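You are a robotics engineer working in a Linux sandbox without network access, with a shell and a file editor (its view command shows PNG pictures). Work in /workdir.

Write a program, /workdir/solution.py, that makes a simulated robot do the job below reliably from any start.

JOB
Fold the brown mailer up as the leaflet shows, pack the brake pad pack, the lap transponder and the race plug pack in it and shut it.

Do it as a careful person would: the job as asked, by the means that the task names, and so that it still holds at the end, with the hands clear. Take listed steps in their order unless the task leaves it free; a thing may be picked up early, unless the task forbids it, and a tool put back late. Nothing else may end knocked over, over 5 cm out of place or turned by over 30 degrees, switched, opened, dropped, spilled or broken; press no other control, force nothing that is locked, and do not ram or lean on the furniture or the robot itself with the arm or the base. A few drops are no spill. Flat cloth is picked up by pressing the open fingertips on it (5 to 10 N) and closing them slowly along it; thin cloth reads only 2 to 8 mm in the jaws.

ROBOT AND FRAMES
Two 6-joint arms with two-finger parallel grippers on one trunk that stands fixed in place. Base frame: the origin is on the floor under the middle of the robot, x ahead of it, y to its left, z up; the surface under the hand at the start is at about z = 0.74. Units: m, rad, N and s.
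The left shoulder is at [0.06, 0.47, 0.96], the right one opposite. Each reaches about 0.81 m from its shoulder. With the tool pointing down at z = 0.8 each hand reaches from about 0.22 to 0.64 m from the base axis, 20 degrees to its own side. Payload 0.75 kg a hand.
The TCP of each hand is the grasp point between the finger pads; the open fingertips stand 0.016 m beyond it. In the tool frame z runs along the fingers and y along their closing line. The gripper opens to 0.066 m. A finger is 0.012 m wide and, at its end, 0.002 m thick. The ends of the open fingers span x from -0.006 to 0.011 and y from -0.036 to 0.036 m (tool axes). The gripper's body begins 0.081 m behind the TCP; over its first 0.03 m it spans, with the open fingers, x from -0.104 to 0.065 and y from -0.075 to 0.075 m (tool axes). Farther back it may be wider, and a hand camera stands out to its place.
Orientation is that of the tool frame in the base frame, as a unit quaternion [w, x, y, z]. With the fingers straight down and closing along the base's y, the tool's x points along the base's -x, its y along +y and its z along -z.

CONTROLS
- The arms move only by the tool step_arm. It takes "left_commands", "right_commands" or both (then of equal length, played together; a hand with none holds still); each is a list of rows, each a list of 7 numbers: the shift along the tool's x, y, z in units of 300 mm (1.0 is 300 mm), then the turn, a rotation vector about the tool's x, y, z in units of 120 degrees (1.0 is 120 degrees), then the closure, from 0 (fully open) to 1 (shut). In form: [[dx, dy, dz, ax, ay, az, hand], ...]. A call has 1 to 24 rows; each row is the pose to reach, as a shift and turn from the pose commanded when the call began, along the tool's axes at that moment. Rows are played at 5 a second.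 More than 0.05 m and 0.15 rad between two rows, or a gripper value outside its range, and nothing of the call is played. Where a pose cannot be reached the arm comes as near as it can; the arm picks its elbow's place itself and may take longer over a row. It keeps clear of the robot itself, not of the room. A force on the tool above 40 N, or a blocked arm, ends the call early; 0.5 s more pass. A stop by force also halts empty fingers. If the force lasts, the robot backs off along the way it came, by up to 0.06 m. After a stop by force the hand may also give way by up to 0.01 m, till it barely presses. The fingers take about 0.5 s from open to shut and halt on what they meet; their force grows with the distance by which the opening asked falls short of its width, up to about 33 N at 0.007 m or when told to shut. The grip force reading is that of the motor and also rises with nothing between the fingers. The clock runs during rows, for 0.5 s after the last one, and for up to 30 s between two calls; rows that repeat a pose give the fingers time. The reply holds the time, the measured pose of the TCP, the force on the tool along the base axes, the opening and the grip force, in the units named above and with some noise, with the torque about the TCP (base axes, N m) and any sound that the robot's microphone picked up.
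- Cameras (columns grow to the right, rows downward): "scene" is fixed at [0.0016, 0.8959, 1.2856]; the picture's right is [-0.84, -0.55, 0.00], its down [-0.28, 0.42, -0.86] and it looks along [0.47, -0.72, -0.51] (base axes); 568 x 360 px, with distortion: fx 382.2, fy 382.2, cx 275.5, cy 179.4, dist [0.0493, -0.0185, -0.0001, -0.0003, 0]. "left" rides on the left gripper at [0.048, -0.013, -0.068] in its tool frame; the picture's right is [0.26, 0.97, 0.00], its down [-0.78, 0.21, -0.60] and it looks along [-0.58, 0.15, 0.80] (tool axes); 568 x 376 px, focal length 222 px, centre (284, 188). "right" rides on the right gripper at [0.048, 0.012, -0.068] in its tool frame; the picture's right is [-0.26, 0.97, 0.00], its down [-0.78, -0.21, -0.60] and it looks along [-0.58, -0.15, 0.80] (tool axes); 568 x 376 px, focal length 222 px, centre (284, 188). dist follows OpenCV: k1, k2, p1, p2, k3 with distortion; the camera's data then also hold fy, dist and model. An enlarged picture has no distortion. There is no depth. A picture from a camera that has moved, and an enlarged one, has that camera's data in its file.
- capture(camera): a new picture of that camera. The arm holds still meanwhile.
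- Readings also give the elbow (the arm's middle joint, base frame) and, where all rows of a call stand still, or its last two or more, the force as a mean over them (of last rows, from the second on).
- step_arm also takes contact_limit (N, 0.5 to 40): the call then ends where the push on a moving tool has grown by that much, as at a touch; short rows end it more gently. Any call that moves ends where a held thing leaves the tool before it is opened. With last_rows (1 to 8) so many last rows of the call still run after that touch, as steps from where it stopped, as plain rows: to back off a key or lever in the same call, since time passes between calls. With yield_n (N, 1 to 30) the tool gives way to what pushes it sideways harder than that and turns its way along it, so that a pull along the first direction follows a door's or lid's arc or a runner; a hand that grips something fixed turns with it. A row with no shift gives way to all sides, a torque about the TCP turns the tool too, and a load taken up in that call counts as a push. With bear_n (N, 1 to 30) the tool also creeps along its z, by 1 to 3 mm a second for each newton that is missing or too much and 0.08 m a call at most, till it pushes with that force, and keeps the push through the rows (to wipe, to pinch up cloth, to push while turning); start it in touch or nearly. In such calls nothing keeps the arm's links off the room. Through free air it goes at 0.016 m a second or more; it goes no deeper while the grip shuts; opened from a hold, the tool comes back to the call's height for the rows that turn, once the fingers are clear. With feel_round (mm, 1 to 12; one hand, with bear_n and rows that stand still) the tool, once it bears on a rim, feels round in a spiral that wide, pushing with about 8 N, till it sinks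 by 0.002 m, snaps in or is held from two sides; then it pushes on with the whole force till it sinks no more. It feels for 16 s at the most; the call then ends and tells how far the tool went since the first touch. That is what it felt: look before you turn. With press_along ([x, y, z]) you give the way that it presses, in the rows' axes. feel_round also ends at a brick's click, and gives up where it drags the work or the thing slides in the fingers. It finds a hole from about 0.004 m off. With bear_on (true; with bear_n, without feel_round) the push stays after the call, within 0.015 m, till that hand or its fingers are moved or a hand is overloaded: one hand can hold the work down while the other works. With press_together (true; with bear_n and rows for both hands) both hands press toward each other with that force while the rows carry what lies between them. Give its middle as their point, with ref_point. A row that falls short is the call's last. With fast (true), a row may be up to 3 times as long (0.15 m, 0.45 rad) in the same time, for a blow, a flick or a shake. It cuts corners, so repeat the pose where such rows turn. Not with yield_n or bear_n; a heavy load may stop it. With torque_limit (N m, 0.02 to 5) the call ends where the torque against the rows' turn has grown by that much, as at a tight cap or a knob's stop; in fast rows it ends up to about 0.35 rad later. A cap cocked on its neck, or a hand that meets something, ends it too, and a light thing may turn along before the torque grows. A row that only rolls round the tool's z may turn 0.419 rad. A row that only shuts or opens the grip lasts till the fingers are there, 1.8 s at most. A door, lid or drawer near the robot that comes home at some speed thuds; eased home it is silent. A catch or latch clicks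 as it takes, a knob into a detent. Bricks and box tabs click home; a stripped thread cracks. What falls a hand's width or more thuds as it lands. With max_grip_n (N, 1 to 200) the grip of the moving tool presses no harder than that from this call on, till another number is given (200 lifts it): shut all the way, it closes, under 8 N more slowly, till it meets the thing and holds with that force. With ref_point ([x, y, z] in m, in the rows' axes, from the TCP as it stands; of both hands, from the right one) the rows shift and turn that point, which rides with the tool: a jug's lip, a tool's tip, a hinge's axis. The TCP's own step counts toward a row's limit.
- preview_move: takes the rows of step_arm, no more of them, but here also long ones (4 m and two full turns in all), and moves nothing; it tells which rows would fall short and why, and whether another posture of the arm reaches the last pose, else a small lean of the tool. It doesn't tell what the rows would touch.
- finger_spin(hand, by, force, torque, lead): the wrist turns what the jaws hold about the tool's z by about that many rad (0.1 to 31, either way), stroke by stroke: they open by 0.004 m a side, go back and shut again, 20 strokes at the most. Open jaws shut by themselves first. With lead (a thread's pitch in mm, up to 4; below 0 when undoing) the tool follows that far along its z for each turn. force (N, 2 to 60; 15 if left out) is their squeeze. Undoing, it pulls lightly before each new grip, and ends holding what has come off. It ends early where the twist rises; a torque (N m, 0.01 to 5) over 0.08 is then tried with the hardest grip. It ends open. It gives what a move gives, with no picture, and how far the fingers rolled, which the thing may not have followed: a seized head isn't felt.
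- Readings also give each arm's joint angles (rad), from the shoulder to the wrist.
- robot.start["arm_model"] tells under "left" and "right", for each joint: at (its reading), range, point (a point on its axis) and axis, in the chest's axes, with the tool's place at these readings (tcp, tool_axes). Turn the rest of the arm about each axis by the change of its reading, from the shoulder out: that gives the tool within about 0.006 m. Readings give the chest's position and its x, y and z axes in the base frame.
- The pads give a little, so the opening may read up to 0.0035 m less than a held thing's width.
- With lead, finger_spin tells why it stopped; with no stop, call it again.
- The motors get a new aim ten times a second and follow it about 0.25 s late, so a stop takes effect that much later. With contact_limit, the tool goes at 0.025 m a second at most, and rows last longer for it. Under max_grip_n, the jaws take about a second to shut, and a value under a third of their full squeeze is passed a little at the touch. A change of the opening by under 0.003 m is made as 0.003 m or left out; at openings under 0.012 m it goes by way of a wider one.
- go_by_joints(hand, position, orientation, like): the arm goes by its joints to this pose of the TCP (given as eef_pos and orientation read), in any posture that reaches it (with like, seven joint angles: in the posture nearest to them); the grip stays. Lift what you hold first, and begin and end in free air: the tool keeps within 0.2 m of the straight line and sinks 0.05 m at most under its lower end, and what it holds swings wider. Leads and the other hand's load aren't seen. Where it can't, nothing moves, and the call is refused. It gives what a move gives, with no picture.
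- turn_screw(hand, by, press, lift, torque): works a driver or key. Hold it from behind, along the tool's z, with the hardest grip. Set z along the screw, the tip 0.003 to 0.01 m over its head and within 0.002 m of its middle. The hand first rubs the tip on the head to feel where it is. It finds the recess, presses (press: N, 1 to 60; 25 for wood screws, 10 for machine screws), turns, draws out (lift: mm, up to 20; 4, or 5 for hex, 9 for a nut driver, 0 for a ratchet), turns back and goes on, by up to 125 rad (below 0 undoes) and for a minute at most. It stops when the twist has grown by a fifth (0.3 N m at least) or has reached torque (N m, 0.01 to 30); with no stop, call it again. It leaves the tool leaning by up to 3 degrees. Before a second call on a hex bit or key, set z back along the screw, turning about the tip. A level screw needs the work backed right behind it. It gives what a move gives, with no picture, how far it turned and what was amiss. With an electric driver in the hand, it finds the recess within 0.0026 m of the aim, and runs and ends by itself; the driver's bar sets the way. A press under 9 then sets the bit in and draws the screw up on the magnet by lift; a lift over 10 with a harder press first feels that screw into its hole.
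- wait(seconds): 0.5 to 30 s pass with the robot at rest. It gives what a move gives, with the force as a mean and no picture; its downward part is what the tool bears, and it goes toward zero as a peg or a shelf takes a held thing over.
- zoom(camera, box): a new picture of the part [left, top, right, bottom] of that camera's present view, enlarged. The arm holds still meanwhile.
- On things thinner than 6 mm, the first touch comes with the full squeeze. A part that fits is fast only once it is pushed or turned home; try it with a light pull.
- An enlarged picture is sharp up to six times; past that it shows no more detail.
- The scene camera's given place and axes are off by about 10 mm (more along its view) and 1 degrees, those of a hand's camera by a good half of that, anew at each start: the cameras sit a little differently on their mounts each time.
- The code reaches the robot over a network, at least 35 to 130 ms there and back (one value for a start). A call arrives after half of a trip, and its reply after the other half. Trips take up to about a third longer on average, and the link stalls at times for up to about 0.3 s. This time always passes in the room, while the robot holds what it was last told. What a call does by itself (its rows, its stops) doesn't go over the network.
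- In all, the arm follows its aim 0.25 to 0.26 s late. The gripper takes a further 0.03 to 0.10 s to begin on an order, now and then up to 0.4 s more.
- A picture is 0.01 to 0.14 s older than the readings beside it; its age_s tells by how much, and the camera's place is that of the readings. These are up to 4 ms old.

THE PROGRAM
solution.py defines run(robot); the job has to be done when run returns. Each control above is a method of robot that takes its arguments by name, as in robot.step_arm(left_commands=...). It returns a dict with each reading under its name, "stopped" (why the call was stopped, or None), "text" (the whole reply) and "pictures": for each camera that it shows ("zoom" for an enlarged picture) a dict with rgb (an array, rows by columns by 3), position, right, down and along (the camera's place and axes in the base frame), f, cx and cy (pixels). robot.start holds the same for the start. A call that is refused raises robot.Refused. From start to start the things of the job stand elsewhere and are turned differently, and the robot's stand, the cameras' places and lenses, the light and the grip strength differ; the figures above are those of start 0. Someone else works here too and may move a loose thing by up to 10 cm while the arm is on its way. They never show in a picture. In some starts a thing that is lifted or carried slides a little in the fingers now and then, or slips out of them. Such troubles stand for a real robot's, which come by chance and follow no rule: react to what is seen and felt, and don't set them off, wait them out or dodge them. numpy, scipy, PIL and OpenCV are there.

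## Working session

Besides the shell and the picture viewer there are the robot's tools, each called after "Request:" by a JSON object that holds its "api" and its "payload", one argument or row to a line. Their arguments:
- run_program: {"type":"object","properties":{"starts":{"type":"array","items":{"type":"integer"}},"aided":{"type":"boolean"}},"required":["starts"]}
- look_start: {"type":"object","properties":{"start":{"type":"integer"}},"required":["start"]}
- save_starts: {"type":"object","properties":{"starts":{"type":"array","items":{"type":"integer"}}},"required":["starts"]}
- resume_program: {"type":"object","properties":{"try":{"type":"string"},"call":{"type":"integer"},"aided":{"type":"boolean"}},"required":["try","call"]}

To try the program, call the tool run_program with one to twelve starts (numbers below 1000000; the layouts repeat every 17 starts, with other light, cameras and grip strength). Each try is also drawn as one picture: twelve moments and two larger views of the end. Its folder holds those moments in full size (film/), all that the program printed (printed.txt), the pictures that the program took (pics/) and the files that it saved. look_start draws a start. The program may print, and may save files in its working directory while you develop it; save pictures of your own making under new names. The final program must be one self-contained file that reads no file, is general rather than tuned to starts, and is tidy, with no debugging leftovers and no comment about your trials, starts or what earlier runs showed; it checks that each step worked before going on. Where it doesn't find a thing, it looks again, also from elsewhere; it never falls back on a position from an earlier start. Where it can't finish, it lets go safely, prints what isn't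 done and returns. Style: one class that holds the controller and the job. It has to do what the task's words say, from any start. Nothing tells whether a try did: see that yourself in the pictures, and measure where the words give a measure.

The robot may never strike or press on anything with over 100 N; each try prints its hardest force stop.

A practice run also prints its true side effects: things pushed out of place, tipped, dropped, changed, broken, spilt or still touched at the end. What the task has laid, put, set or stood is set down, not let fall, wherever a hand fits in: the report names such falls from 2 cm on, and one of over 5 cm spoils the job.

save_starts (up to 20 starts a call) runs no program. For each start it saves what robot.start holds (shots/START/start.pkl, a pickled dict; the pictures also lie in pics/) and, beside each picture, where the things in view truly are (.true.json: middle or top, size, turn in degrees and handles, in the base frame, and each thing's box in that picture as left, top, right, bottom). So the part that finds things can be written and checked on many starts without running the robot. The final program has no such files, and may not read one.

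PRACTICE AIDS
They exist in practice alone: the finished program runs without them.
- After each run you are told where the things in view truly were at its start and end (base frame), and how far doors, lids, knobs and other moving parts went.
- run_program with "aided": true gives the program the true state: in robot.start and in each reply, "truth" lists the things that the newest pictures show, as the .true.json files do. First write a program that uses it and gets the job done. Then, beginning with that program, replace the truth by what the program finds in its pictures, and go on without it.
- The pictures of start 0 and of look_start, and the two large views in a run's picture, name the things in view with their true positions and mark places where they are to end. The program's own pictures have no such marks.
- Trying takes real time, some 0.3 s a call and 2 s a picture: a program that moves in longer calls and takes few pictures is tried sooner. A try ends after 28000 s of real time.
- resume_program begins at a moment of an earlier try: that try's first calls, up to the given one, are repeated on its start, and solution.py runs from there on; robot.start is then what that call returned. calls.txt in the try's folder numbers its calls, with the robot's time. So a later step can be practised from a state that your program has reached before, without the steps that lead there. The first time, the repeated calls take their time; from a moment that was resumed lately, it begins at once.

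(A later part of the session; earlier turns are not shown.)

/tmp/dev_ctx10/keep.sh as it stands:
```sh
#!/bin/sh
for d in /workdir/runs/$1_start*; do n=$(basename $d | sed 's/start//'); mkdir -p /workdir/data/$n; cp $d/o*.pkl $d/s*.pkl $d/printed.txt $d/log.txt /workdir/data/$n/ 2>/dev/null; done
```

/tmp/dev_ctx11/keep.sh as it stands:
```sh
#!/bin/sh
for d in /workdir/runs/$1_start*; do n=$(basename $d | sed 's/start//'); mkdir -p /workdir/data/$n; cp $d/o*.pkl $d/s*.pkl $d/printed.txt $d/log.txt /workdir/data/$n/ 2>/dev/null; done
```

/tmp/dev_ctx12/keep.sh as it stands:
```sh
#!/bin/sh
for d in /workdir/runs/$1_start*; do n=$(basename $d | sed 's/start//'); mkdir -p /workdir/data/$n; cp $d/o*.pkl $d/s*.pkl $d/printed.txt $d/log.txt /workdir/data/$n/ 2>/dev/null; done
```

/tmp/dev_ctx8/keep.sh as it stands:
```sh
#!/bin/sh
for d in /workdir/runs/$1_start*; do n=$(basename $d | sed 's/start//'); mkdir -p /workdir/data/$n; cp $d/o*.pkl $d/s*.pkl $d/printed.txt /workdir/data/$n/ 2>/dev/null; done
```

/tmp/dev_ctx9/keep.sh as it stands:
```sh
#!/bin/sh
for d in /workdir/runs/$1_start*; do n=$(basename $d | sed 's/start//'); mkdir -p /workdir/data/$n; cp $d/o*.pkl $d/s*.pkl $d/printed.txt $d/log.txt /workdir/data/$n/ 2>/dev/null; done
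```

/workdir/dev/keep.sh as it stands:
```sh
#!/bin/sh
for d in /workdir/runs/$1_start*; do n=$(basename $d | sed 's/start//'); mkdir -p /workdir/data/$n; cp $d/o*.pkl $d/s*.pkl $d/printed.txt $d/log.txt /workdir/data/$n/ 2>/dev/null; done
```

Request:
{"api": "run_program", "payload": {
  "starts": [3009,3010,3011,3012,3013,3014,3015,3016,3017],
  "aided": true
}}

```text
start 3009: the program ran to its end; ended at 930 s after 513 calls; force stops 0; side effects: none; picture: runs/076_start3009/film.png
truly, at the start (base frame, m): brown mailer middle [0.483, 0.195, 0.741], turned 33.0 degrees; brake pad pack middle [0.308, 0.513, 0.748], turned 66.0 degrees; brown mailer inside top [0.481, 0.198, 0.743], turned 33.0 degrees; lap transponder middle [0.477, -0.118, 0.749], turned -170.0 degrees; race plug pack middle [0.519, -0.265, 0.751], turned 111.0 degrees; brown mailer lid middle [0.394, 0.334, 0.741], turned to -0.0 degrees (shut 90.0, open 0.0); brown mailer tuck flap middle [0.351, 0.4, 0.741], turned to -0.0 degrees (shut 90.0, open 0.0); brown mailer right lid wing middle [0.476, 0.388, 0.741], turned to 0.0 degrees (shut 90.0, open 0.0); brown mailer back wall middle [0.438, 0.265, 0.741], turned to -0.0 degrees (shut 90.0, open 0.0); brown mailer left lid wing middle [0.311, 0.281, 0.741], turned to 0.0 degrees (shut 90.0, open 0.0); brown mailer right back ear middle [0.53, 0.323, 0.741], turned to 0.0 degrees (shut 90.0, open 0.0); brown mailer left back ear middle [0.347, 0.205, 0.741], turned to 0.0 degrees (shut 90.0, open 0.0); brown mailer right outer wall middle [0.582, 0.259, 0.741], turned to -0.0 degrees (shut 90.0, open 0.0); brown mailer right wall top middle [0.61, 0.277, 0.741], turned to 0.0 degrees (shut 90.0, open 0.0);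 brown mailer left outer wall middle [0.384, 0.131, 0.741], turned to -0.0 degrees (shut 90.0, open 0.0); brown mailer right inner wall middle [0.637, 0.294, 0.741], turned to 0.0 degrees (shut 90.0, open 0.0)
truly, at the end (base frame, m): brown mailer middle [0.382, -0.005, 0.741], turned -87.0 degrees; brown mailer left wall top middle [0.378, 0.08, 0.801], turned to 81.1 degrees (shut 90.0, open 0.0); brown mailer right wall top middle [0.386, -0.091, 0.801], turned to 80.5 degrees (shut 90.0, open 0.0); brown mailer left outer wall middle [0.378, 0.083, 0.771], turned to 89.6 degrees (shut 90.0, open 0.0); brown mailer left inner wall middle [0.378, 0.076, 0.773], turned to 98.2 degrees (shut 90.0, open 0.0); brown mailer right outer wall middle [0.386, -0.094, 0.771], turned to 89.6 degrees (shut 90.0, open 0.0); brown mailer right inner wall middle [0.386, -0.087, 0.773], turned to 98.8 degrees (shut 90.0, open 0.0); brown mailer right lid wing middle [0.386, -0.081, 0.777], turned to 92.8 degrees (shut 90.0, open 0.0); brown mailer lid middle [0.382, -0.005, 0.798], turned to 91.2 degrees (shut 90.0, open 0.0); brown mailer front wall middle [0.328, -0.008, 0.771], turned to 89.3 degrees (shut 90.0, open 0.0); brown mailer tuck flap middle [0.331, -0.008, 0.77], turned to 88.3 degrees (shut 90.0, open 0.0); brown mailer back wall middle [0.435, -0.003, 0.771], turned to 91.1 degrees (shut 90.0, open 0.0)
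truly, parts that move: brown mailer lid turns from 90 (shut) to 0 (open) degrees: -0 at the start, -8.9 to 91.2 on the way, 91.2 at the end; brown mailer tuck flap turns from 90 (shut) to 0 (open) degrees: -0 at the start, -0 to 111.9 on the way, 88.3 at the end; brown mailer right lid wing turns from 90 (shut) to 0 (open) degrees: 0 at the start, -0.4 to 157.4 on the way, 92.8 at the end; brown mailer back wall turns from 90 (shut) to 0 (open) degrees: -0 at the start, -0 to 148.4 on the way, 91.1 at the end; brown mailer left lid wing turns from 90 (shut) to 0 (open) degrees: 0 at the start, 0 to 157.6 on the way, 92.8 at the end; brown mailer right back ear turns from 90 (shut) to 0 (open) degrees: 0 at the start, -28.1 to 158.3 on the way, 89.5 at the end; brown mailer left back ear turns from 90 (shut) to 0 (open) degrees: 0 at the start, -28.1 to 159.6 on the way, 90 at the end; brown mailer right outer wall turns from 90 (shut) to 0 (open) degrees: -0 at the start, -0 to 90.4 on the way, 89.6 at the end
The mailer is folded, packed and shut.

start 3010: the program ran to its end; ended at 880 s after 484 calls; force stops 0; side effects: none; picture: runs/076_start3010/film.png
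truly, at the start (base frame, m): brown mailer middle [0.445, -0.124, 0.741], turned -134.0 degrees; brake pad pack middle [0.475, 0.143, 0.748], turned 172.0 degrees; brown mailer inside top [0.448, -0.127, 0.743], turned -134.0 degrees; lap transponder middle [0.487, -0.464, 0.749], turned -38.0 degrees; race plug pack middle [0.364, -0.411, 0.751], turned 45.0 degrees; brown mailer front wall middle [0.384, -0.067, 0.741], turned to 0.0 degrees (shut 90.0, open 0.0); brown mailer right front ear middle [0.31, -0.146, 0.741], turned to -0.0 degrees (shut 90.0, open 0.0); brown mailer right inner wall middle [0.318, -0.257, 0.741], turned to 0.0 degrees (shut 90.0, open 0.0); brown mailer right wall top middle [0.341, -0.234, 0.741], turned to 0.0 degrees (shut 90.0, open 0.0); brown mailer left front ear middle [0.46, 0.011, 0.741], turned to -0.0 degrees (shut 90.0, open 0.0); brown mailer right outer wall middle [0.363, -0.21, 0.741], turned to -0.0 degrees (shut 90.0, open 0.0); brown mailer right back ear middle [0.429, -0.26, 0.741], turned to 0.0 degrees (shut 90.0, open 0.0); brown mailer right lid wing middle [0.497, -0.31, 0.741], turned to 0.0 degrees (shut 90.0, open 0.0); brown mailer left outer wall middle [0.526, -0.039, 0.741], turned to -0.0 degrees (shut 90.0, open 0.0); brown mailer left wall top middle [0.549, -0.015, 0.741], turned to 0.0 degrees (shut 90.0, open 0.0); brown mailer back wall middle [0.505, -0.182, 0.741], turned to -0.0 degrees (shut 90.0, open 0.0)
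truly, at the end (base frame, m): brown mailer middle [0.379, 0.004, 0.741], turned -88.0 degrees; brown mailer left wall top middle [0.376, 0.089, 0.801], turned to 85.7 degrees (shut 90.0, open 0.0); brown mailer right wall top middle [0.381, -0.081, 0.801], turned to 81.0 degrees (shut 90.0, open 0.0); brown mailer left outer wall middle [0.376, 0.092, 0.771], turned to 89.5 degrees (shut 90.0, open 0.0); brown mailer left lid wing middle [0.377, 0.081, 0.777], turned to 90.3 degrees (shut 90.0, open 0.0); brown mailer left inner wall middle [0.376, 0.085, 0.772], turned to 93.5 degrees (shut 90.0, open 0.0); brown mailer right outer wall middle [0.381, -0.085, 0.771], turned to 89.6 degrees (shut 90.0, open 0.0); brown mailer right lid wing middle [0.382, -0.072, 0.777], turned to 92.6 degrees (shut 90.0, open 0.0); brown mailer right inner wall middle [0.381, -0.078, 0.773], turned to 98.2 degrees (shut 90.0, open 0.0); brown mailer lid middle [0.379, 0.004, 0.799], turned to 90.7 degrees (shut 90.0, open 0.0); brown mailer tuck flap middle [0.327, 0.002, 0.771], turned to 88.8 degrees (shut 90.0, open 0.0); brown mailer front wall middle [0.324, 0.002, 0.771], turned to 89.3 degrees (shut 90.0, open 0.0); brown mailer back wall middle [0.432, 0.005, 0.771], turned to 91.0 degrees (shut 90.0, open 0.0)
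truly, parts that move: brown mailer front wall turns from 90 (shut) to 0 (open) degrees: 0 at the start, 0 to 150.1 on the way, 89.3 at the end; brown mailer right front ear turns from 90 (shut) to 0 (open) degrees: -0 at the start, -41.1 to 161 on the way, 89.5 at the end; brown mailer right inner wall turns from 90 (shut) to 0 (open) degrees: 0 at the start, 0 to 102.1 on the way, 98.2 at the end; brown mailer right wall top turns from 90 (shut) to 0 (open) degrees: 0 at the start, -0.4 to 97.8 on the way, 81 at the end; brown mailer left front ear turns from 90 (shut) to 0 (open) degrees: -0 at the start, -41.1 to 158.4 on the way, 89.6 at the end; brown mailer right outer wall turns from 90 (shut) to 0 (open) degrees: -0 at the start, -0 to 90.4 on the way, 89.6 at the end; brown mailer right back ear turns from 90 (shut) to 0 (open) degrees: 0 at the start, -28.7 to 160.1 on the way, 89.5 at the end; brown mailer right lid wing turns from 90 (shut) to 0 (open) degrees: 0 at the start, -1.1 to 156.5 on the way, 92.6 at the end
The mailer is folded, packed and shut.

start 3011: the program ran to its end; ended at 928 s after 496 calls; force stops 0; side effects: none; picture: runs/076_start3011/film.png
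truly, at the start (base frame, m): brown mailer middle [0.293, -0.065, 0.741], turned -105.0 degrees; brake pad pack middle [0.364, 0.303, 0.748], turned 111.0 degrees; brown mailer inside top [0.297, -0.066, 0.743], turned -105.0 degrees; lap transponder middle [0.271, -0.397, 0.749], turned -169.0 degrees; race plug pack middle [0.394, -0.286, 0.751], turned 20.0 degrees; brown mailer left outer wall middle [0.324, 0.049, 0.741], turned to -0.0 degrees (shut 90.0, open 0.0); brown mailer left back ear middle [0.401, 0.018, 0.741], turned to 0.0 degrees (shut 90.0, open 0.0); brown mailer left wall top middle [0.333, 0.08, 0.741], turned to 0.0 degrees (shut 90.0, open 0.0); brown mailer left inner wall middle [0.341, 0.111, 0.741], turned to 0.0 degrees (shut 90.0, open 0.0); brown mailer left front ear middle [0.242, 0.061, 0.741], turned to -0.0 degrees (shut 90.0, open 0.0); brown mailer back wall middle [0.373, -0.087, 0.741], turned to -0.0 degrees (shut 90.0, open 0.0); brown mailer left lid wing middle [0.479, -0.014, 0.741], turned to 0.0 degrees (shut 90.0, open 0.0); brown mailer front wall middle [0.213, -0.043, 0.741], turned to 0.0 degrees (shut 90.0, open 0.0); brown mailer lid middle [0.452, -0.109, 0.741], turned to -0.0 degrees (shut 90.0, open 0.0); brown mailer right back ear middle [0.343, -0.192, 0.741], turned to 0.0 degrees (shut 90.0, open 0.0); brown mailer right outer wall middle [0.261, -0.179, 0.741], turned to -0.0 degrees (shut 90.0, open 0.0)
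truly, at the end (base frame, m): brown mailer middle [0.389, 0.003, 0.741], turned -87.0 degrees; brown mailer left wall top middle [0.386, 0.089, 0.801], turned to 80.5 degrees (shut 90.0, open 0.0); brown mailer right wall top middle [0.393, -0.082, 0.801], turned to 81.0 degrees (shut 90.0, open 0.0); brown mailer left outer wall middle [0.385, 0.092, 0.771], turned to 89.6 degrees (shut 90.0, open 0.0); brown mailer left inner wall middle [0.386, 0.085, 0.773], turned to 98.7 degrees (shut 90.0, open 0.0); brown mailer right outer wall middle [0.393, -0.085, 0.771], turned to 89.6 degrees (shut 90.0, open 0.0); brown mailer right inner wall middle [0.393, -0.078, 0.773], turned to 98.2 degrees (shut 90.0, open 0.0); brown mailer lid middle [0.39, 0.003, 0.798], turned to 91.2 degrees (shut 90.0, open 0.0); brown mailer front wall middle [0.335, 0.001, 0.771], turned to 89.2 degrees (shut 90.0, open 0.0); brown mailer tuck flap middle [0.338, 0.001, 0.77], turned to 88.3 degrees (shut 90.0, open 0.0); brown mailer back wall middle [0.443, 0.006, 0.771], turned to 91.2 degrees (shut 90.0, open 0.0); mailer leaflet middle [0.661, -0.216, 0.873], turned -101.0 degrees
truly, parts that move: brown mailer left outer wall turns from 90 (shut) to 0 (open) degrees: -0 at the start, -0 to 90.4 on the way, 89.6 at the end; brown mailer left back ear turns from 90 (shut) to 0 (open) degrees: 0 at the start, -28.6 to 161.3 on the way, 90 at the end; brown mailer left wall top turns from 90 (shut) to 0 (open) degrees: 0 at the start, -0.4 to 98.9 on the way, 80.5 at the end; brown mailer left inner wall turns from 90 (shut) to 0 (open) degrees: 0 at the start, 0 to 100.1 on the way, 98.7 at the end; brown mailer left front ear turns from 90 (shut) to 0 (open) degrees: -0 at the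 start, -38.6 to 161.1 on the way, 89.8 at the end; brown mailer back wall turns from 90 (shut) to 0 (open) degrees: -0 at the start, -0 to 148.5 on the way, 91.2 at the end; brown mailer left lid wing turns from 90 (shut) to 0 (open) degrees: 0 at the start, -0.1 to 156.3 on the way, 92.3 at the end; brown mailer front wall turns from 90 (shut) to 0 (open) degrees: 0 at the start, -0.1 to 149.4 on the way, 89.2 at the end
The mailer is folded, packed and shut.

start 3012: the program ran to its end; ended at 866 s after 481 calls; force stops 0; side effects: none; picture: runs/076_start3012/film.png
truly, at the start (base frame, m): brown mailer middle [0.341, -0.123, 0.741], turned -81.0 degrees; brake pad pack middle [0.424, 0.207, 0.748], turned -102.0 degrees; brown mailer inside top [0.345, -0.122, 0.743], turned -81.0 degrees; lap transponder middle [0.396, -0.424, 0.749], turned -158.0 degrees; race plug pack middle [0.521, -0.366, 0.751], turned 149.0 degrees; brown mailer left outer wall middle [0.323, -0.006, 0.741], turned to -0.0 degrees (shut 90.0, open 0.0); brown mailer left front ear middle [0.243, -0.028, 0.741], turned to -0.0 degrees (shut 90.0, open 0.0); brown mailer left wall top middle [0.318, 0.026, 0.741], turned to 0.0 degrees (shut 90.0, open 0.0); brown mailer left inner wall middle [0.313, 0.058, 0.741], turned to 0.0 degrees (shut 90.0, open 0.0); brown mailer front wall middle [0.259, -0.135, 0.741], turned to 0.0 degrees (shut 90.0, open 0.0); brown mailer left back ear middle [0.405, -0.003, 0.741], turned to 0.0 degrees (shut 90.0, open 0.0); brown mailer back wall middle [0.423, -0.11, 0.741], turned to -0.0 degrees (shut 90.0, open 0.0); brown mailer left lid wing middle [0.49, 0.0, 0.741], turned to 0.0 degrees (shut 90.0, open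 0.0); brown mailer right front ear middle [0.276, -0.243, 0.741], turned to -0.0 degrees (shut 90.0, open 0.0); brown mailer right outer wall middle [0.359, -0.24, 0.741], turned to -0.0 degrees (shut 90.0, open 0.0); brown mailer lid middle [0.504, -0.098, 0.741], turned to -0.0 degrees (shut 90.0, open 0.0)
truly, at the end (base frame, m): brown mailer middle [0.385, -0.001, 0.741], turned -88.0 degrees; brown mailer left wall top middle [0.381, 0.084, 0.801], turned to 80.5 degrees (shut 90.0, open 0.0); brown mailer right wall top middle [0.388, -0.086, 0.801], turned to 80.5 degrees (shut 90.0, open 0.0); brown mailer left outer wall middle [0.381, 0.087, 0.771], turned to 89.6 degrees (shut 90.0, open 0.0); brown mailer left lid wing middle [0.382, 0.075, 0.777], turned to 92.4 degrees (shut 90.0, open 0.0); brown mailer left inner wall middle [0.381, 0.08, 0.773], turned to 98.7 degrees (shut 90.0, open 0.0); brown mailer right outer wall middle [0.388, -0.089, 0.771], turned to 89.6 degrees (shut 90.0, open 0.0); brown mailer right lid wing middle [0.388, -0.078, 0.777], turned to 89.0 degrees (shut 90.0, open 0.0); brown mailer right inner wall middle [0.388, -0.082, 0.773], turned to 98.7 degrees (shut 90.0, open 0.0); brown mailer lid middle [0.385, -0.001, 0.799], turned to 90.6 degrees (shut 90.0, open 0.0); brown mailer tuck flap middle [0.333, -0.003, 0.771], turned to 88.9 degrees (shut 90.0, open 0.0); brown mailer front wall middle [0.33, -0.003, 0.771], turned to 89.3 degrees (shut 90.0, open 0.0); brown mailer back wall middle [0.438, 0.001, 0.771], turned to 91.0 degrees (shut 90.0, open 0.0)
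truly, parts that move: brown mailer left outer wall turns from 90 (shut) to 0 (open) degrees: -0 at the start, -0 to 90.4 on the way, 89.6 at the end; brown mailer left front ear turns from 90 (shut) to 0 (open) degrees: -0 at the start, -32 to 159.5 on the way, 89.6 at the end; brown mailer left wall top turns from 90 (shut) to 0 (open) degrees: 0 at the start, -0.4 to 98.9 on the way, 80.5 at the end; brown mailer left inner wall turns from 90 (shut) to 0 (open) degrees: 0 at the start, 0 to 103.5 on the way, 98.7 at the end; brown mailer front wall turns from 90 (shut) to 0 (open) degrees: 0 at the start, 0 to 147.9 on the way, 89.3 at the end; brown mailer left back ear turns from 90 (shut) to 0 (open) degrees: 0 at the start, -27.8 to 161.1 on the way, 89.6 at the end; brown mailer back wall turns from 90 (shut) to 0 (open) degrees: -0 at the start, -0 to 148.2 on the way, 91 at the end; brown mailer left lid wing turns from 90 (shut) to 0 (open) degrees: 0 at the start, -1.1 to 156.8 on the way, 92.4 at the end
The mailer is folded, packed and shut.

start 3013: the program ran to its end; ended at 895 s after 489 calls; force stops 0; side effects: none; picture: runs/076_start3013/film.png
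truly, at the start (base frame, m): brown mailer middle [0.316, 0.035, 0.741], turned -87.0 degrees; brake pad pack middle [0.317, 0.391, 0.748], turned -108.0 degrees; brown mailer inside top [0.32, 0.035, 0.743], turned -87.0 degrees; lap transponder middle [0.344, -0.242, 0.749], turned 98.0 degrees; race plug pack middle [0.48, -0.172, 0.751], turned 52.0 degrees; brown mailer left outer wall middle [0.311, 0.152, 0.741], turned to -0.0 degrees (shut 90.0, open 0.0); brown mailer left wall top middle [0.309, 0.185, 0.741], turned to 0.0 degrees (shut 90.0, open 0.0); brown mailer left back ear middle [0.393, 0.147, 0.741], turned to 0.0 degrees (shut 90.0, open 0.0); brown mailer left inner wall middle [0.308, 0.218, 0.741], turned to 0.0 degrees (shut 90.0, open 0.0); brown mailer left front ear middle [0.229, 0.139, 0.741], turned to -0.0 degrees (shut 90.0, open 0.0); brown mailer right wall top middle [0.323, -0.116, 0.741], turned to 0.0 degrees (shut 90.0, open 0.0); brown mailer right inner wall middle [0.325, -0.148, 0.741], turned to 0.0 degrees (shut 90.0, open 0.0); brown mailer right outer wall middle [0.322, -0.083, 0.741], turned to -0.0 degrees (shut 90.0, open 0.0); brown mailer back wall middle [0.4, 0.038, 0.741], turned to -0.0 degrees (shut 90.0, open 0.0); brown mailer front wall middle [0.233, 0.031, 0.741], turned to 0.0 degrees (shut 90.0, open 0.0); brown mailer right back ear middle [0.403, -0.07, 0.741], turned to 0.0 degrees (shut 90.0, open 0.0)
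truly, at the end (base frame, m): brown mailer middle [0.384, -0.001, 0.741], turned -86.0 degrees; brown mailer left wall top middle [0.378, 0.084, 0.801], turned to 80.4 degrees (shut 90.0, open 0.0); brown mailer right wall top middle [0.389, -0.086, 0.801], turned to 80.7 degrees (shut 90.0, open 0.0); brown mailer left outer wall middle [0.378, 0.087, 0.771], turned to 89.6 degrees (shut 90.0, open 0.0); brown mailer left lid wing middle [0.379, 0.075, 0.778], turned to 92.3 degrees (shut 90.0, open 0.0); brown mailer left inner wall middle [0.378, 0.08, 0.773], turned to 98.8 degrees (shut 90.0, open 0.0); brown mailer right outer wall middle [0.39, -0.09, 0.771], turned to 89.6 degrees (shut 90.0, open 0.0); brown mailer right lid wing middle [0.389, -0.077, 0.778], turned to 92.8 degrees (shut 90.0, open 0.0); brown mailer right inner wall middle [0.389, -0.082, 0.773], turned to 98.5 degrees (shut 90.0, open 0.0); brown mailer lid middle [0.384, -0.001, 0.799], turned to 90.3 degrees (shut 90.0, open 0.0); brown mailer tuck flap middle [0.332, -0.005, 0.772], turned to 89.3 degrees (shut 90.0, open 0.0); brown mailer front wall middle [0.329, -0.005, 0.771], turned to 89.2 degrees (shut 90.0, open 0.0); brown mailer back wall middle [0.437, 0.002, 0.771], turned to 91.1 degrees (shut 90.0, open 0.0); mailer leaflet middle [0.725, -0.112, 0.873], turned -103.0 degrees
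truly, parts that move: brown mailer left outer wall turns from 90 (shut) to 0 (open) degrees: -0 at the start, -0 to 90.4 on the way, 89.6 at the end; brown mailer left wall top turns from 90 (shut) to 0 (open) degrees: 0 at the start, -0.4 to 98.2 on the way, 80.4 at the end; brown mailer left back ear turns from 90 (shut) to 0 (open) degrees: 0 at the start, -27.8 to 158.7 on the way, 89.8 at the end; brown mailer left inner wall turns from 90 (shut) to 0 (open) degrees: 0 at the start, 0 to 105.8 on the way, 98.8 at the end; brown mailer left front ear turns from 90 (shut) to 0 (open) degrees: -0 at the start, -27.4 to 158 on the way, 89.8 at the end; brown mailer right wall top turns from 90 (shut) to 0 (open) degrees: 0 at the start, -0.4 to 98.3 on the way, 80.7 at the end; brown mailer right inner wall turns from 90 (shut) to 0 (open) degrees: 0 at the start, 0 to 108.9 on the way, 98.5 at the end; brown mailer right outer wall turns from 90 (shut) to 0 (open) degrees: -0 at the start, -0 to 90.5 on the way, 89.6 at the end
The mailer is folded, packed and shut.

start 3014: the program ran to its end; ended at 814 s after 447 calls; force stops 0; side effects: none; picture: runs/076_start3014/film.png
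truly, at the start (base frame, m): brown mailer middle [0.361, 0.004, 0.741], turned -90.0 degrees; brake pad pack middle [0.498, 0.306, 0.748], turned 74.0 degrees; brown mailer inside top [0.365, 0.004, 0.743], turned -90.0 degrees; lap transponder middle [0.56, -0.348, 0.749], turned 84.0 degrees; race plug pack middle [0.412, -0.36, 0.751], turned 53.0 degrees; brown mailer left front ear middle [0.28, 0.113, 0.741], turned to -0.0 degrees (shut 90.0, open 0.0); brown mailer left outer wall middle [0.362, 0.122, 0.741], turned to -0.0 degrees (shut 90.0, open 0.0); brown mailer front wall middle [0.278, 0.005, 0.741], turned to 0.0 degrees (shut 90.0, open 0.0); brown mailer left wall top middle [0.363, 0.155, 0.741], turned to 0.0 degrees (shut 90.0, open 0.0); brown mailer left inner wall middle [0.363, 0.187, 0.741], turned to 0.0 degrees (shut 90.0, open 0.0); brown mailer right inner wall middle [0.36, -0.179, 0.741], turned to 0.0 degrees (shut 90.0, open 0.0); brown mailer right wall top middle [0.36, -0.147, 0.741], turned to 0.0 degrees (shut 90.0, open 0.0); brown mailer left back ear middle [0.444, 0.112, 0.741], turned to 0.0 degrees (shut 90.0, open 0.0); brown mailer right outer wall middle [0.361, -0.114, 0.741], turned to -0.0 degrees (shut 90.0, open 0.0); brown mailer back wall middle [0.445, 0.003, 0.741], turned to -0.0 degrees (shut 90.0, open 0.0); brown mailer right back ear middle [0.443, -0.105, 0.741], turned to 0.0 degrees (shut 90.0, open 0.0)
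truly, at the end (base frame, m): brown mailer middle [0.38, -0.007, 0.741], turned -88.0 degrees; brown mailer left wall top middle [0.378, 0.079, 0.801], turned to 81.1 degrees (shut 90.0, open 0.0); brown mailer right wall top middle [0.383, -0.092, 0.801], turned to 80.6 degrees (shut 90.0, open 0.0); brown mailer left outer wall middle [0.378, 0.082, 0.771], turned to 89.6 degrees (shut 90.0, open 0.0); brown mailer left inner wall middle [0.378, 0.075, 0.773], turned to 98.2 degrees (shut 90.0, open 0.0); brown mailer right outer wall middle [0.383, -0.095, 0.771], turned to 89.6 degrees (shut 90.0, open 0.0); brown mailer left lid wing middle [0.379, 0.069, 0.777], turned to 93.5 degrees (shut 90.0, open 0.0); brown mailer right inner wall middle [0.383, -0.088, 0.773], turned to 98.6 degrees (shut 90.0, open 0.0); brown mailer lid middle [0.381, -0.007, 0.798], turned to 91.3 degrees (shut 90.0, open 0.0); brown mailer front wall middle [0.326, -0.008, 0.771], turned to 89.2 degrees (shut 90.0, open 0.0); brown mailer back wall middle [0.434, -0.005, 0.771], turned to 91.2 degrees (shut 90.0, open 0.0)
truly, parts that move: brown mailer left front ear turns from 90 (shut) to 0 (open) degrees: -0 at the start, -37.6 to 159.4 on the way, 89.5 at the end; brown mailer left outer wall turns from 90 (shut) to 0 (open) degrees: -0 at the start, -0 to 90.4 on the way, 89.6 at the end; brown mailer front wall turns from 90 (shut) to 0 (open) degrees: 0 at the start, -0.1 to 149.2 on the way, 89.2 at the end; brown mailer left wall top turns from 90 (shut) to 0 (open) degrees: 0 at the start, -0.4 to 98.4 on the way, 81.1 at the end; brown mailer left inner wall turns from 90 (shut) to 0 (open) degrees: 0 at the start, 0 to 109 on the way, 98.2 at the end; brown mailer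 right inner wall turns from 90 (shut) to 0 (open) degrees: 0 at the start, 0 to 105.6 on the way, 98.6 at the end; brown mailer right wall top turns from 90 (shut) to 0 (open) degrees: 0 at the start, -0.4 to 98 on the way, 80.6 at the end; brown mailer left back ear turns from 90 (shut) to 0 (open) degrees: 0 at the start, -27.8 to 158.1 on the way, 89.5 at the end
The mailer is folded, packed and shut.

start 3015: the program ran to its end; ended at 868 s after 477 calls; force stops 0; side effects: none; picture: runs/076_start3015/film.png
truly, at the start (base frame, m): brown mailer middle [0.357, -0.155, 0.741], turned -86.0 degrees; brake pad pack middle [0.359, 0.323, 0.748], turned 158.0 degrees; brown mailer inside top [0.361, -0.155, 0.743], turned -86.0 degrees; lap transponder middle [0.557, -0.371, 0.749], turned 133.0 degrees; race plug pack middle [0.671, -0.309, 0.751], turned 116.0 degrees; brown mailer left front ear middle [0.268, -0.052, 0.741], turned to -0.0 degrees (shut 90.0, open 0.0); brown mailer left wall top middle [0.347, -0.005, 0.741], turned to 0.0 degrees (shut 90.0, open 0.0); brown mailer left inner wall middle [0.345, 0.027, 0.741], turned to 0.0 degrees (shut 90.0, open 0.0); brown mailer left outer wall middle [0.349, -0.038, 0.741], turned to -0.0 degrees (shut 90.0, open 0.0); brown mailer right back ear middle [0.446, -0.259, 0.741], turned to 0.0 degrees (shut 90.0, open 0.0); brown mailer right inner wall middle [0.368, -0.338, 0.741], turned to 0.0 degrees (shut 90.0, open 0.0); brown mailer right lid wing middle [0.529, -0.243, 0.741], turned to 0.0 degrees (shut 90.0, open 0.0); brown mailer left back ear middle [0.432, -0.042, 0.741], turned to 0.0 degrees (shut 90.0, open 0.0); brown mailer right wall top middle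 [0.366, -0.306, 0.741], turned to 0.0 degrees (shut 90.0, open 0.0); brown mailer front wall middle [0.274, -0.161, 0.741], turned to -0.0 degrees (shut 90.0, open 0.0); brown mailer right outer wall middle [0.364, -0.273, 0.741], turned to -0.0 degrees (shut 90.0, open 0.0)
truly, at the end (base frame, m): brown mailer middle [0.38, -0.001, 0.741], turned -88.0 degrees; brown mailer left wall top middle [0.377, 0.084, 0.801], turned to 81.7 degrees (shut 90.0, open 0.0); brown mailer right wall top middle [0.382, -0.086, 0.801], turned to 80.2 degrees (shut 90.0, open 0.0); brown mailer left outer wall middle [0.377, 0.087, 0.771], turned to 89.6 degrees (shut 90.0, open 0.0); brown mailer left lid wing middle [0.378, 0.075, 0.778], turned to 92.0 degrees (shut 90.0, open 0.0); brown mailer left inner wall middle [0.377, 0.08, 0.772], turned to 97.5 degrees (shut 90.0, open 0.0); brown mailer right outer wall middle [0.382, -0.09, 0.771], turned to 89.6 degrees (shut 90.0, open 0.0); brown mailer right lid wing middle [0.382, -0.077, 0.778], turned to 92.0 degrees (shut 90.0, open 0.0); brown mailer right inner wall middle [0.382, -0.083, 0.773], turned to 99.0 degrees (shut 90.0, open 0.0); brown mailer lid middle [0.38, -0.001, 0.799], turned to 90.1 degrees (shut 90.0, open 0.0); brown mailer tuck flap middle [0.328, -0.003, 0.772], turned to 89.5 degrees (shut 90.0, open 0.0); brown mailer front wall middle [0.325, -0.003, 0.771], turned to 89.2 degrees (shut 90.0, open 0.0); brown mailer back wall middle [0.433, 0.0, 0.771], turned to 91.2 degrees (shut 90.0, open 0.0)
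truly, parts that move: brown mailer left front ear turns from 90 (shut) to 0 (open) degrees: -0 at the start, -30.1 to 158.2 on the way, 89.7 at the end; brown mailer left wall top turns from 90 (shut) to 0 (open) degrees: 0 at the start, -0.4 to 98.3 on the way, 81.7 at the end; brown mailer left inner wall turns from 90 (shut) to 0 (open) degrees: 0 at the start, 0 to 104.3 on the way, 97.5 at the end; brown mailer left outer wall turns from 90 (shut) to 0 (open) degrees: -0 at the start, -0 to 90.4 on the way, 89.6 at the end; brown mailer right back ear turns from 90 (shut) to 0 (open) degrees: 0 at the start, -29 to 161.2 on the way, 89.5 at the end; brown mailer right inner wall turns from 90 (shut) to 0 (open) degrees: 0 at the start, 0 to 104.2 on the way, 99 at the end; brown mailer right lid wing turns from 90 (shut) to 0 (open) degrees: 0 at the start, -0.8 to 156.1 on the way, 92 at the end; brown mailer left back ear turns from 90 (shut) to 0 (open) degrees: 0 at the start, -29 to 160.6 on the way, 89.7 at the end
The mailer is folded, packed and shut.

start 3016: the program ran to its end; ended at 888 s after 491 calls; force stops 0; side effects: none; picture: runs/076_start3016/film.png
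truly, at the start (base frame, m): brown mailer middle [0.307, -0.162, 0.741], turned -102.0 degrees; brake pad pack middle [0.426, 0.186, 0.748], turned -173.0 degrees; brown mailer inside top [0.311, -0.163, 0.743], turned -102.0 degrees; lap transponder middle [0.445, -0.453, 0.749], turned 169.0 degrees; race plug pack middle [0.231, -0.442, 0.751], turned 79.0 degrees; brown mailer left wall top middle [0.338, -0.014, 0.741], turned to 0.0 degrees (shut 90.0, open 0.0); brown mailer left front ear middle [0.249, -0.039, 0.741], turned to -0.0 degrees (shut 90.0, open 0.0); brown mailer left outer wall middle [0.331, -0.047, 0.741], turned to -0.0 degrees (shut 90.0, open 0.0); brown mailer left inner wall middle [0.344, 0.017, 0.741], turned to 0.0 degrees (shut 90.0, open 0.0); brown mailer left back ear middle [0.409, -0.073, 0.741], turned to 0.0 degrees (shut 90.0, open 0.0); brown mailer front wall middle [0.225, -0.145, 0.741], turned to -0.0 degrees (shut 90.0, open 0.0); brown mailer right inner wall middle [0.269, -0.341, 0.741], turned to 0.0 degrees (shut 90.0, open 0.0); brown mailer right wall top middle [0.276, -0.31, 0.741], turned to 0.0 degrees (shut 90.0, open 0.0); brown mailer right back ear middle [0.365, -0.285, 0.741], turned to 0.0 degrees (shut 90.0, open 0.0); brown mailer right outer wall middle [0.283, -0.278, 0.741], turned to -0.0 degrees (shut 90.0, open 0.0); brown mailer right lid wing middle [0.449, -0.293, 0.741], turned to 0.0 degrees (shut 90.0, open 0.0)
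truly, at the end (base frame, m): brown mailer middle [0.383, -0.009, 0.741], turned -87.0 degrees; brown mailer left wall top middle [0.379, 0.076, 0.801], turned to 80.5 degrees (shut 90.0, open 0.0); brown mailer right wall top middle [0.388, -0.094, 0.801], turned to 80.5 degrees (shut 90.0, open 0.0); brown mailer left outer wall middle [0.378, 0.08, 0.771], turned to 89.6 degrees (shut 90.0, open 0.0); brown mailer left lid wing middle [0.379, 0.068, 0.778], turned to 90.3 degrees (shut 90.0, open 0.0); brown mailer left inner wall middle [0.379, 0.073, 0.773], turned to 98.7 degrees (shut 90.0, open 0.0); brown mailer right outer wall middle [0.388, -0.097, 0.771], turned to 89.6 degrees (shut 90.0, open 0.0); brown mailer right lid wing middle [0.388, -0.085, 0.778], turned to 92.6 degrees (shut 90.0, open 0.0); brown mailer right inner wall middle [0.388, -0.09, 0.773], turned to 98.7 degrees (shut 90.0, open 0.0); brown mailer lid middle [0.384, -0.009, 0.799], turned to 90.2 degrees (shut 90.0, open 0.0); brown mailer tuck flap middle [0.332, -0.012, 0.772], turned to 89.4 degrees (shut 90.0, open 0.0); brown mailer front wall middle [0.329, -0.012, 0.771], turned to 89.2 degrees (shut 90.0, open 0.0); brown mailer back wall middle [0.436, -0.006, 0.771], turned to 91.2 degrees (shut 90.0, open 0.0); mailer leaflet middle [0.752, -0.23, 0.873], turned -92.0 degrees
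truly, parts that move: brown mailer left wall top turns from 90 (shut) to 0 (open) degrees: 0 at the start, -0.4 to 98.8 on the way, 80.5 at the end; brown mailer left front ear turns from 90 (shut) to 0 (open) degrees: -0 at the start, -34 to 158.7 on the way, 89.8 at the end; brown mailer left outer wall turns from 90 (shut) to 0 (open) degrees: -0 at the start, -0 to 90.4 on the way, 89.6 at the end; brown mailer left inner wall turns from 90 (shut) to 0 (open) degrees: 0 at the start, 0 to 100.4 on the way, 98.7 at the end; brown mailer left back ear turns from 90 (shut) to 0 (open) degrees: 0 at the start, -27.8 to 159.5 on the way, 89.9 at the end; brown mailer front wall turns from 90 (shut) to 0 (open) degrees: -0 at the start, -0 to 148.4 on the way, 89.2 at the end; brown mailer right inner wall turns from 90 (shut) to 0 (open) degrees: 0 at the start, 0 to 100.2 on the way, 98.7 at the end; brown mailer right wall top turns from 90 (shut) to 0 (open) degrees: 0 at the start, -0.4 to 98.8 on the way, 80.5 at the end
TROUBLE #396 time: 701.9 | stopped in row 2 (right hand): the held thing left the tool; the commanded pose is now the measured one
The mailer is folded, packed and shut.

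start 3017: the program ran to its end; ended at 150 s after 129 calls; force stops 0; side effects: none; picture: runs/076_start3017/film.png
truly, at the start (base frame, m): brown mailer middle [0.371, -0.079, 0.741], turned -109.0 degrees; brake pad pack middle [0.504, 0.258, 0.748], turned -168.0 degrees; brown mailer inside top [0.374, -0.08, 0.743], turned -109.0 degrees; lap transponder middle [0.604, -0.308, 0.749], turned -151.0 degrees; race plug pack middle [0.42, -0.351, 0.751], turned 123.0 degrees; brown mailer right back ear middle [0.412, -0.208, 0.741], turned to 0.0 degrees (shut 90.0, open 0.0); brown mailer right inner wall middle [0.31, -0.252, 0.741], turned to 0.0 degrees (shut 90.0, open 0.0); brown mailer right wall top middle [0.321, -0.221, 0.741], turned to 0.0 degrees (shut 90.0, open 0.0); brown mailer right outer wall middle [0.332, -0.19, 0.741], turned to -0.0 degrees (shut 90.0, open 0.0); brown mailer right lid wing middle [0.495, -0.227, 0.741], turned to 0.0 degrees (shut 90.0, open 0.0); brown mailer left front ear middle [0.329, 0.051, 0.741], turned to -0.0 degrees (shut 90.0, open 0.0); brown mailer left wall top middle [0.42, 0.064, 0.741], turned to 0.0 degrees (shut 90.0, open 0.0); brown mailer left outer wall middle [0.409, 0.033, 0.741], turned to -0.0 degrees (shut 90.0, open 0.0); brown mailer left inner wall middle [0.431, 0.094, 0.741], turned to 0.0 degrees (shut 90.0, open 0.0); brown mailer back wall middle [0.45, -0.106, 0.741], turned to -0.0 degrees (shut 90.0, open 0.0); brown mailer right front ear middle [0.257, -0.154, 0.741], turned to -0.0 degrees (shut 90.0, open 0.0)
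truly, at the end (base frame, m): brown mailer middle [0.389, -0.007, 0.742], turned -91.0 degrees; brake pad pack middle [0.514, 0.294, 0.748], turned -168.0 degrees; brown mailer inside top [0.393, -0.007, 0.743], turned -91.0 degrees; lap transponder middle [0.604, -0.308, 0.749], turned -151.0 degrees; race plug pack middle [0.425, -0.345, 0.751], turned 124.0 degrees; brown mailer back wall middle [0.472, -0.009, 0.742], turned to -0.0 degrees (shut 90.0, open 0.0); brown mailer left back ear middle [0.473, 0.1, 0.742], turned to 0.0 degrees (shut 90.0, open 0.0); brown mailer lid middle [0.554, -0.01, 0.742], turned to 0.0 degrees (shut 90.0, open 0.0); brown mailer left lid wing middle [0.557, 0.088, 0.742], turned to 0.0 degrees (shut 90.0, open 0.0); brown mailer left outer wall middle [0.391, 0.111, 0.742], turned to 0.0 degrees (shut 90.0, open 0.0); brown mailer front wall middle [0.306, -0.005, 0.742], turned to 0.0 degrees (shut 90.0, open 0.0); brown mailer left wall top middle [0.392, 0.144, 0.742], turned to -0.1 degrees (shut 90.0, open 0.0); brown mailer right back ear middle [0.469, -0.117, 0.742], turned to 0.0 degrees (shut 90.0, open 0.0); brown mailer right lid wing middle [0.553, -0.109, 0.742], turned to 0.0 degrees (shut 90.0, open 0.0); brown mailer tuck flap middle [0.632, -0.012, 0.742], turned to 0.0 degrees (shut 90.0, open 0.0); brown mailer right front ear middle [0.304, -0.114, 0.742], turned to 0.0 degrees (shut 90.0, open 0.0)
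truly, parts that move: brown mailer right back ear turns from 90 (shut) to 0 (open) degrees: 0 at the start, 0 to 0 on the way, 0 at the end; brown mailer right inner wall turns from 90 (shut) to 0 (open) degrees: 0 at the start, 0 to 0.1 on the way, 0.1 at the end; brown mailer right wall top turns from 90 (shut) to 0 (open) degrees: 0 at the start, -0.1 to 0 on the way, -0.1 at the end; brown mailer right outer wall turns from 90 (shut) to 0 (open) degrees: -0 at the start, -0 to -0 on the way, 0 at the end; brown mailer right lid wing turns from 90 (shut) to 0 (open) degrees: 0 at the start, 0 to 0 on the way, 0 at the end; brown mailer left front ear turns from 90 (shut) to 0 (open) degrees: -0 at the start, -0 to -0 on the way, 0 at the end; brown mailer left wall top turns from 90 (shut) to 0 (open) degrees: 0 at the start, -0.1 to 0 on the way, -0.1 at the end; brown mailer left outer wall turns from 90 (shut) to 0 (open) degrees: -0 at the start, -0 to -0 on the way, 0 at the end
NOTICED race plug pack 0.8 [ 0.425 -0.346  2.167] [ 0.461 -0.288  2.098]
NOTICED race plug pack 0.74 [ 0.427 -0.342  2.176] [ 0.476 -0.29   2.129]
Stopped: the mailer does not look as it should. Not done: the front and back walls; the ears; the side walls; packing the brake pad pack; packing the lap transponder; packing the race plug pack; the lid's wings; shutting the lid.
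```

```bash
cd /workdir && sh dev/keep.sh 076; cat data/076_3017/log.txt | cut -c1-220; grep -n "sounds\|pinch\|rocked\|freed" data/076_3010/log.txt | cut -c1-160; grep -h "AGAIN" data/076_*/log.txt
```

```text
survey 0.83 26/0.09 52/0.16 32/0.20 82/0.08 73/0.19 141/0.13 173/0.20 166/0.14 214/0.24 228/0.12 29/0.25 49/0.17 56/0.13
   locate brake pad pack 0.94 [0.501 0.264 0.208] 
   locate lap transponder 0.84 [ 0.675 -0.231  0.439] 
   locate race plug pack 0.95 [ 0.425 -0.346  2.167] 
pick brake pad pack left 0.86 [-0.     0.     0.012]
   lifted #26 l [-362.1   13.2   23.5]/[-0.5 -1.8 -4. ] g49.3 F[  3.  10. -10.]
aside brake pad pack [0.51 0.3  0.22]
   locate brake pad pack 0.82 [0.509 0.3   0.224] 
NOTICED race plug pack 0.8 [ 0.425 -0.346  2.167] [ 0.461 -0.288  2.098]
slid ['left', 'right'] 17 17 [ 0.0016 -0.0062 -0.0562]
pick race plug pack right 0.52 [-0.038 -0.057  0.08 ]
   locate race plug pack 0 None 
   locate race plug pack 0.95 [ 0.424 -0.345  2.146] 
pick race plug pack right 0.94 [ 0.    -0.     0.024]
   lifted #57 r [337.1  51.1  30.9]/[-0.1  0.1 -1.6] g23.2 F[-0. -0. -7.]
aside race plug pack [ 0.43 -0.34  2.17]
   locate race plug pack 0.92 [ 0.427 -0.342  2.176] 
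NOTICED race plug pack 0.74 [ 0.427 -0.342  2.176] [ 0.476 -0.29   2.129]
slid ['left', 'right'] 4 4 [ 0.0005 -0.0018 -0.0117]
pick race plug pack right 0.22 [-0.052 -0.057 -0.159]
   locate race plug pack 0 None 
   locate race plug pack 0.96 [ 0.428 -0.341  2.186] 
pick race plug pack right 0.94 [-0.    -0.    -0.003]
   lifted #87 r [338.8  40.5  30.1]/[ 0.1 -0.5 -2.4] g23.1 F[-0. -0. -7.]
aside race plug pack [ 0.43  -0.34   2.183]
   locate race plug pack 0.91 [ 0.429 -0.341  2.203] 
survey 0.84 225/0.38 202/0.12 207/0.34 227/0.16 182/0.39 205/0.15 209/0.33 212/0.16 220/0.39 225/0.18 133/0.21 174/0.15 15/0.28 49/0.19 56/0.12
place [ 0.0148 -0.0017 -0.0101] {'brake': array([0.509, 0.3  , 0.224]), 'lap t': array([ 0.675, -0.231,  0.439]), 'race ': array([ 0.429, -0.341,  2.203])}
[ready t=124 #114] l [-151.  -22.  139.]/[0. 0. 0.] r [149. -18. 139.]/[0. 0. 0.]
[obs t=132 #119] q0.33 moved [-2.  7. -0.] ERR[ 0.5  6.5 -0.4] back=17(0) RO=4 | l [ 5. 92.  4.]/[ 0.7 -0.1 -1.8] r [  8. -78.  61.]/[-1.5 -0.1  0.7]
[obs t=132 #122] q0.48 moved [-0.  1. -0.] front=1 back=-0 lid=22(0) tuck=-4(-0) LFE=-0 LBE=0 LO=-2 LT=3 LI=-1 LW=-12(0) RFE=53(0) RBE=-0 RO=9 RT=15 RI=7 RW=-17(0) | l [ 5. 92.  4.]/[ 0.7 -0.1 -1.8] r [  8. -78.  61.]/[-
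[obs t=132 #125] q0.45 moved [0. 1. 0.] front=1 back=-0 lid=22(0) tuck=-5(-0) LFE=-0 LBE=2 LO=-1 LT=3 LI=-1 LW=-2 RFE=53(0) RBE=-0 RO=18 RT=4 RI=1 RW=23(0) | l [ 5. 92.  4.]/[ 0.7 -0.1 -1.8] r [  8. -78.  61.]/[-1.5 -0.1
Traceback (most recent call last):
  File "solution.py", line 2109, in work
    step()
    ~~~~^^
  File "solution.py", line 2071, in fold_walls
    self.until(lambda: self.angles["front"] > 78, self.fold_front, hand)
    ~~~~~~~~~~^^^^^^^^^^^^^^^^^^^^^^^^^^^^^^^^^^^^^^^^^^^^^^^^^^^^^^^^^^
  File "solution.py", line 1121, in until
    step(*arguments)
    ~~~~^^^^^^^^^^^^
  File "solution.py", line 1651, in fold_front
    self.start_front(hand)
    ~~~~~~~~~~~~~~~~^^^^^^
  File "solution.py", line 1613, in start_front
    self.hold(other, (0, 92, CARD), holder, 0.03, "back")
    ~~~~~~~~~^^^^^^^^^^^^^^^^^^^^^^^^^^^^^^^^^^^^^^^^^^^^
  File "solution.py", line 1202, in hold
    self.observe(*creases)
    ~~~~~~~~~~~~^^^^^^^^^^
  File "solution.py", line 947, in observe
    raise Stuck("the mailer does not look as it should")
<run_path>.Stuck: the mailer does not look as it should

Stopped: the mailer does not look as it should. Not done: the front and back walls; the ears; the side walls; packing the brake pad pack; packing the lap transponder; packing the race plug pack; the lid's wings; shutting
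54:   pinch #274 r [82.2 -6.1 29.9]/[-3.3 -0.1  1.9] g16.8 F[-10.   6.  -2.]
55:   freed #275 r [87.3 -6.8 26.2]/[ 1.8 -0.8 -1.8] g12.3 F[-8.  6.  2.]
56:   rocked #276 r [80.6 -6.8 30.9]/[-4.9 -0.8  2.9] g10.6 F[12. -6.  9.] heard
57:   sounds 0 ['click', 'click']
69:   pinch #323 l [-81.   -7.5  30.3]/[ 4.5 -1.5  2.3] g15.7 F[10.  7. -3.]
70:   freed #324 l [-87.1  -6.9  27.1]/[-1.6 -0.9 -0.9] g11.2 F[5. 3. 4.]
71:   rocked #325 l [-80.6  -7.1  30.2]/[ 4.9 -1.1  2.2] g10.9 F[-10.  -6.  10.] heard
72:   sounds 0 ['click', 'click']
```

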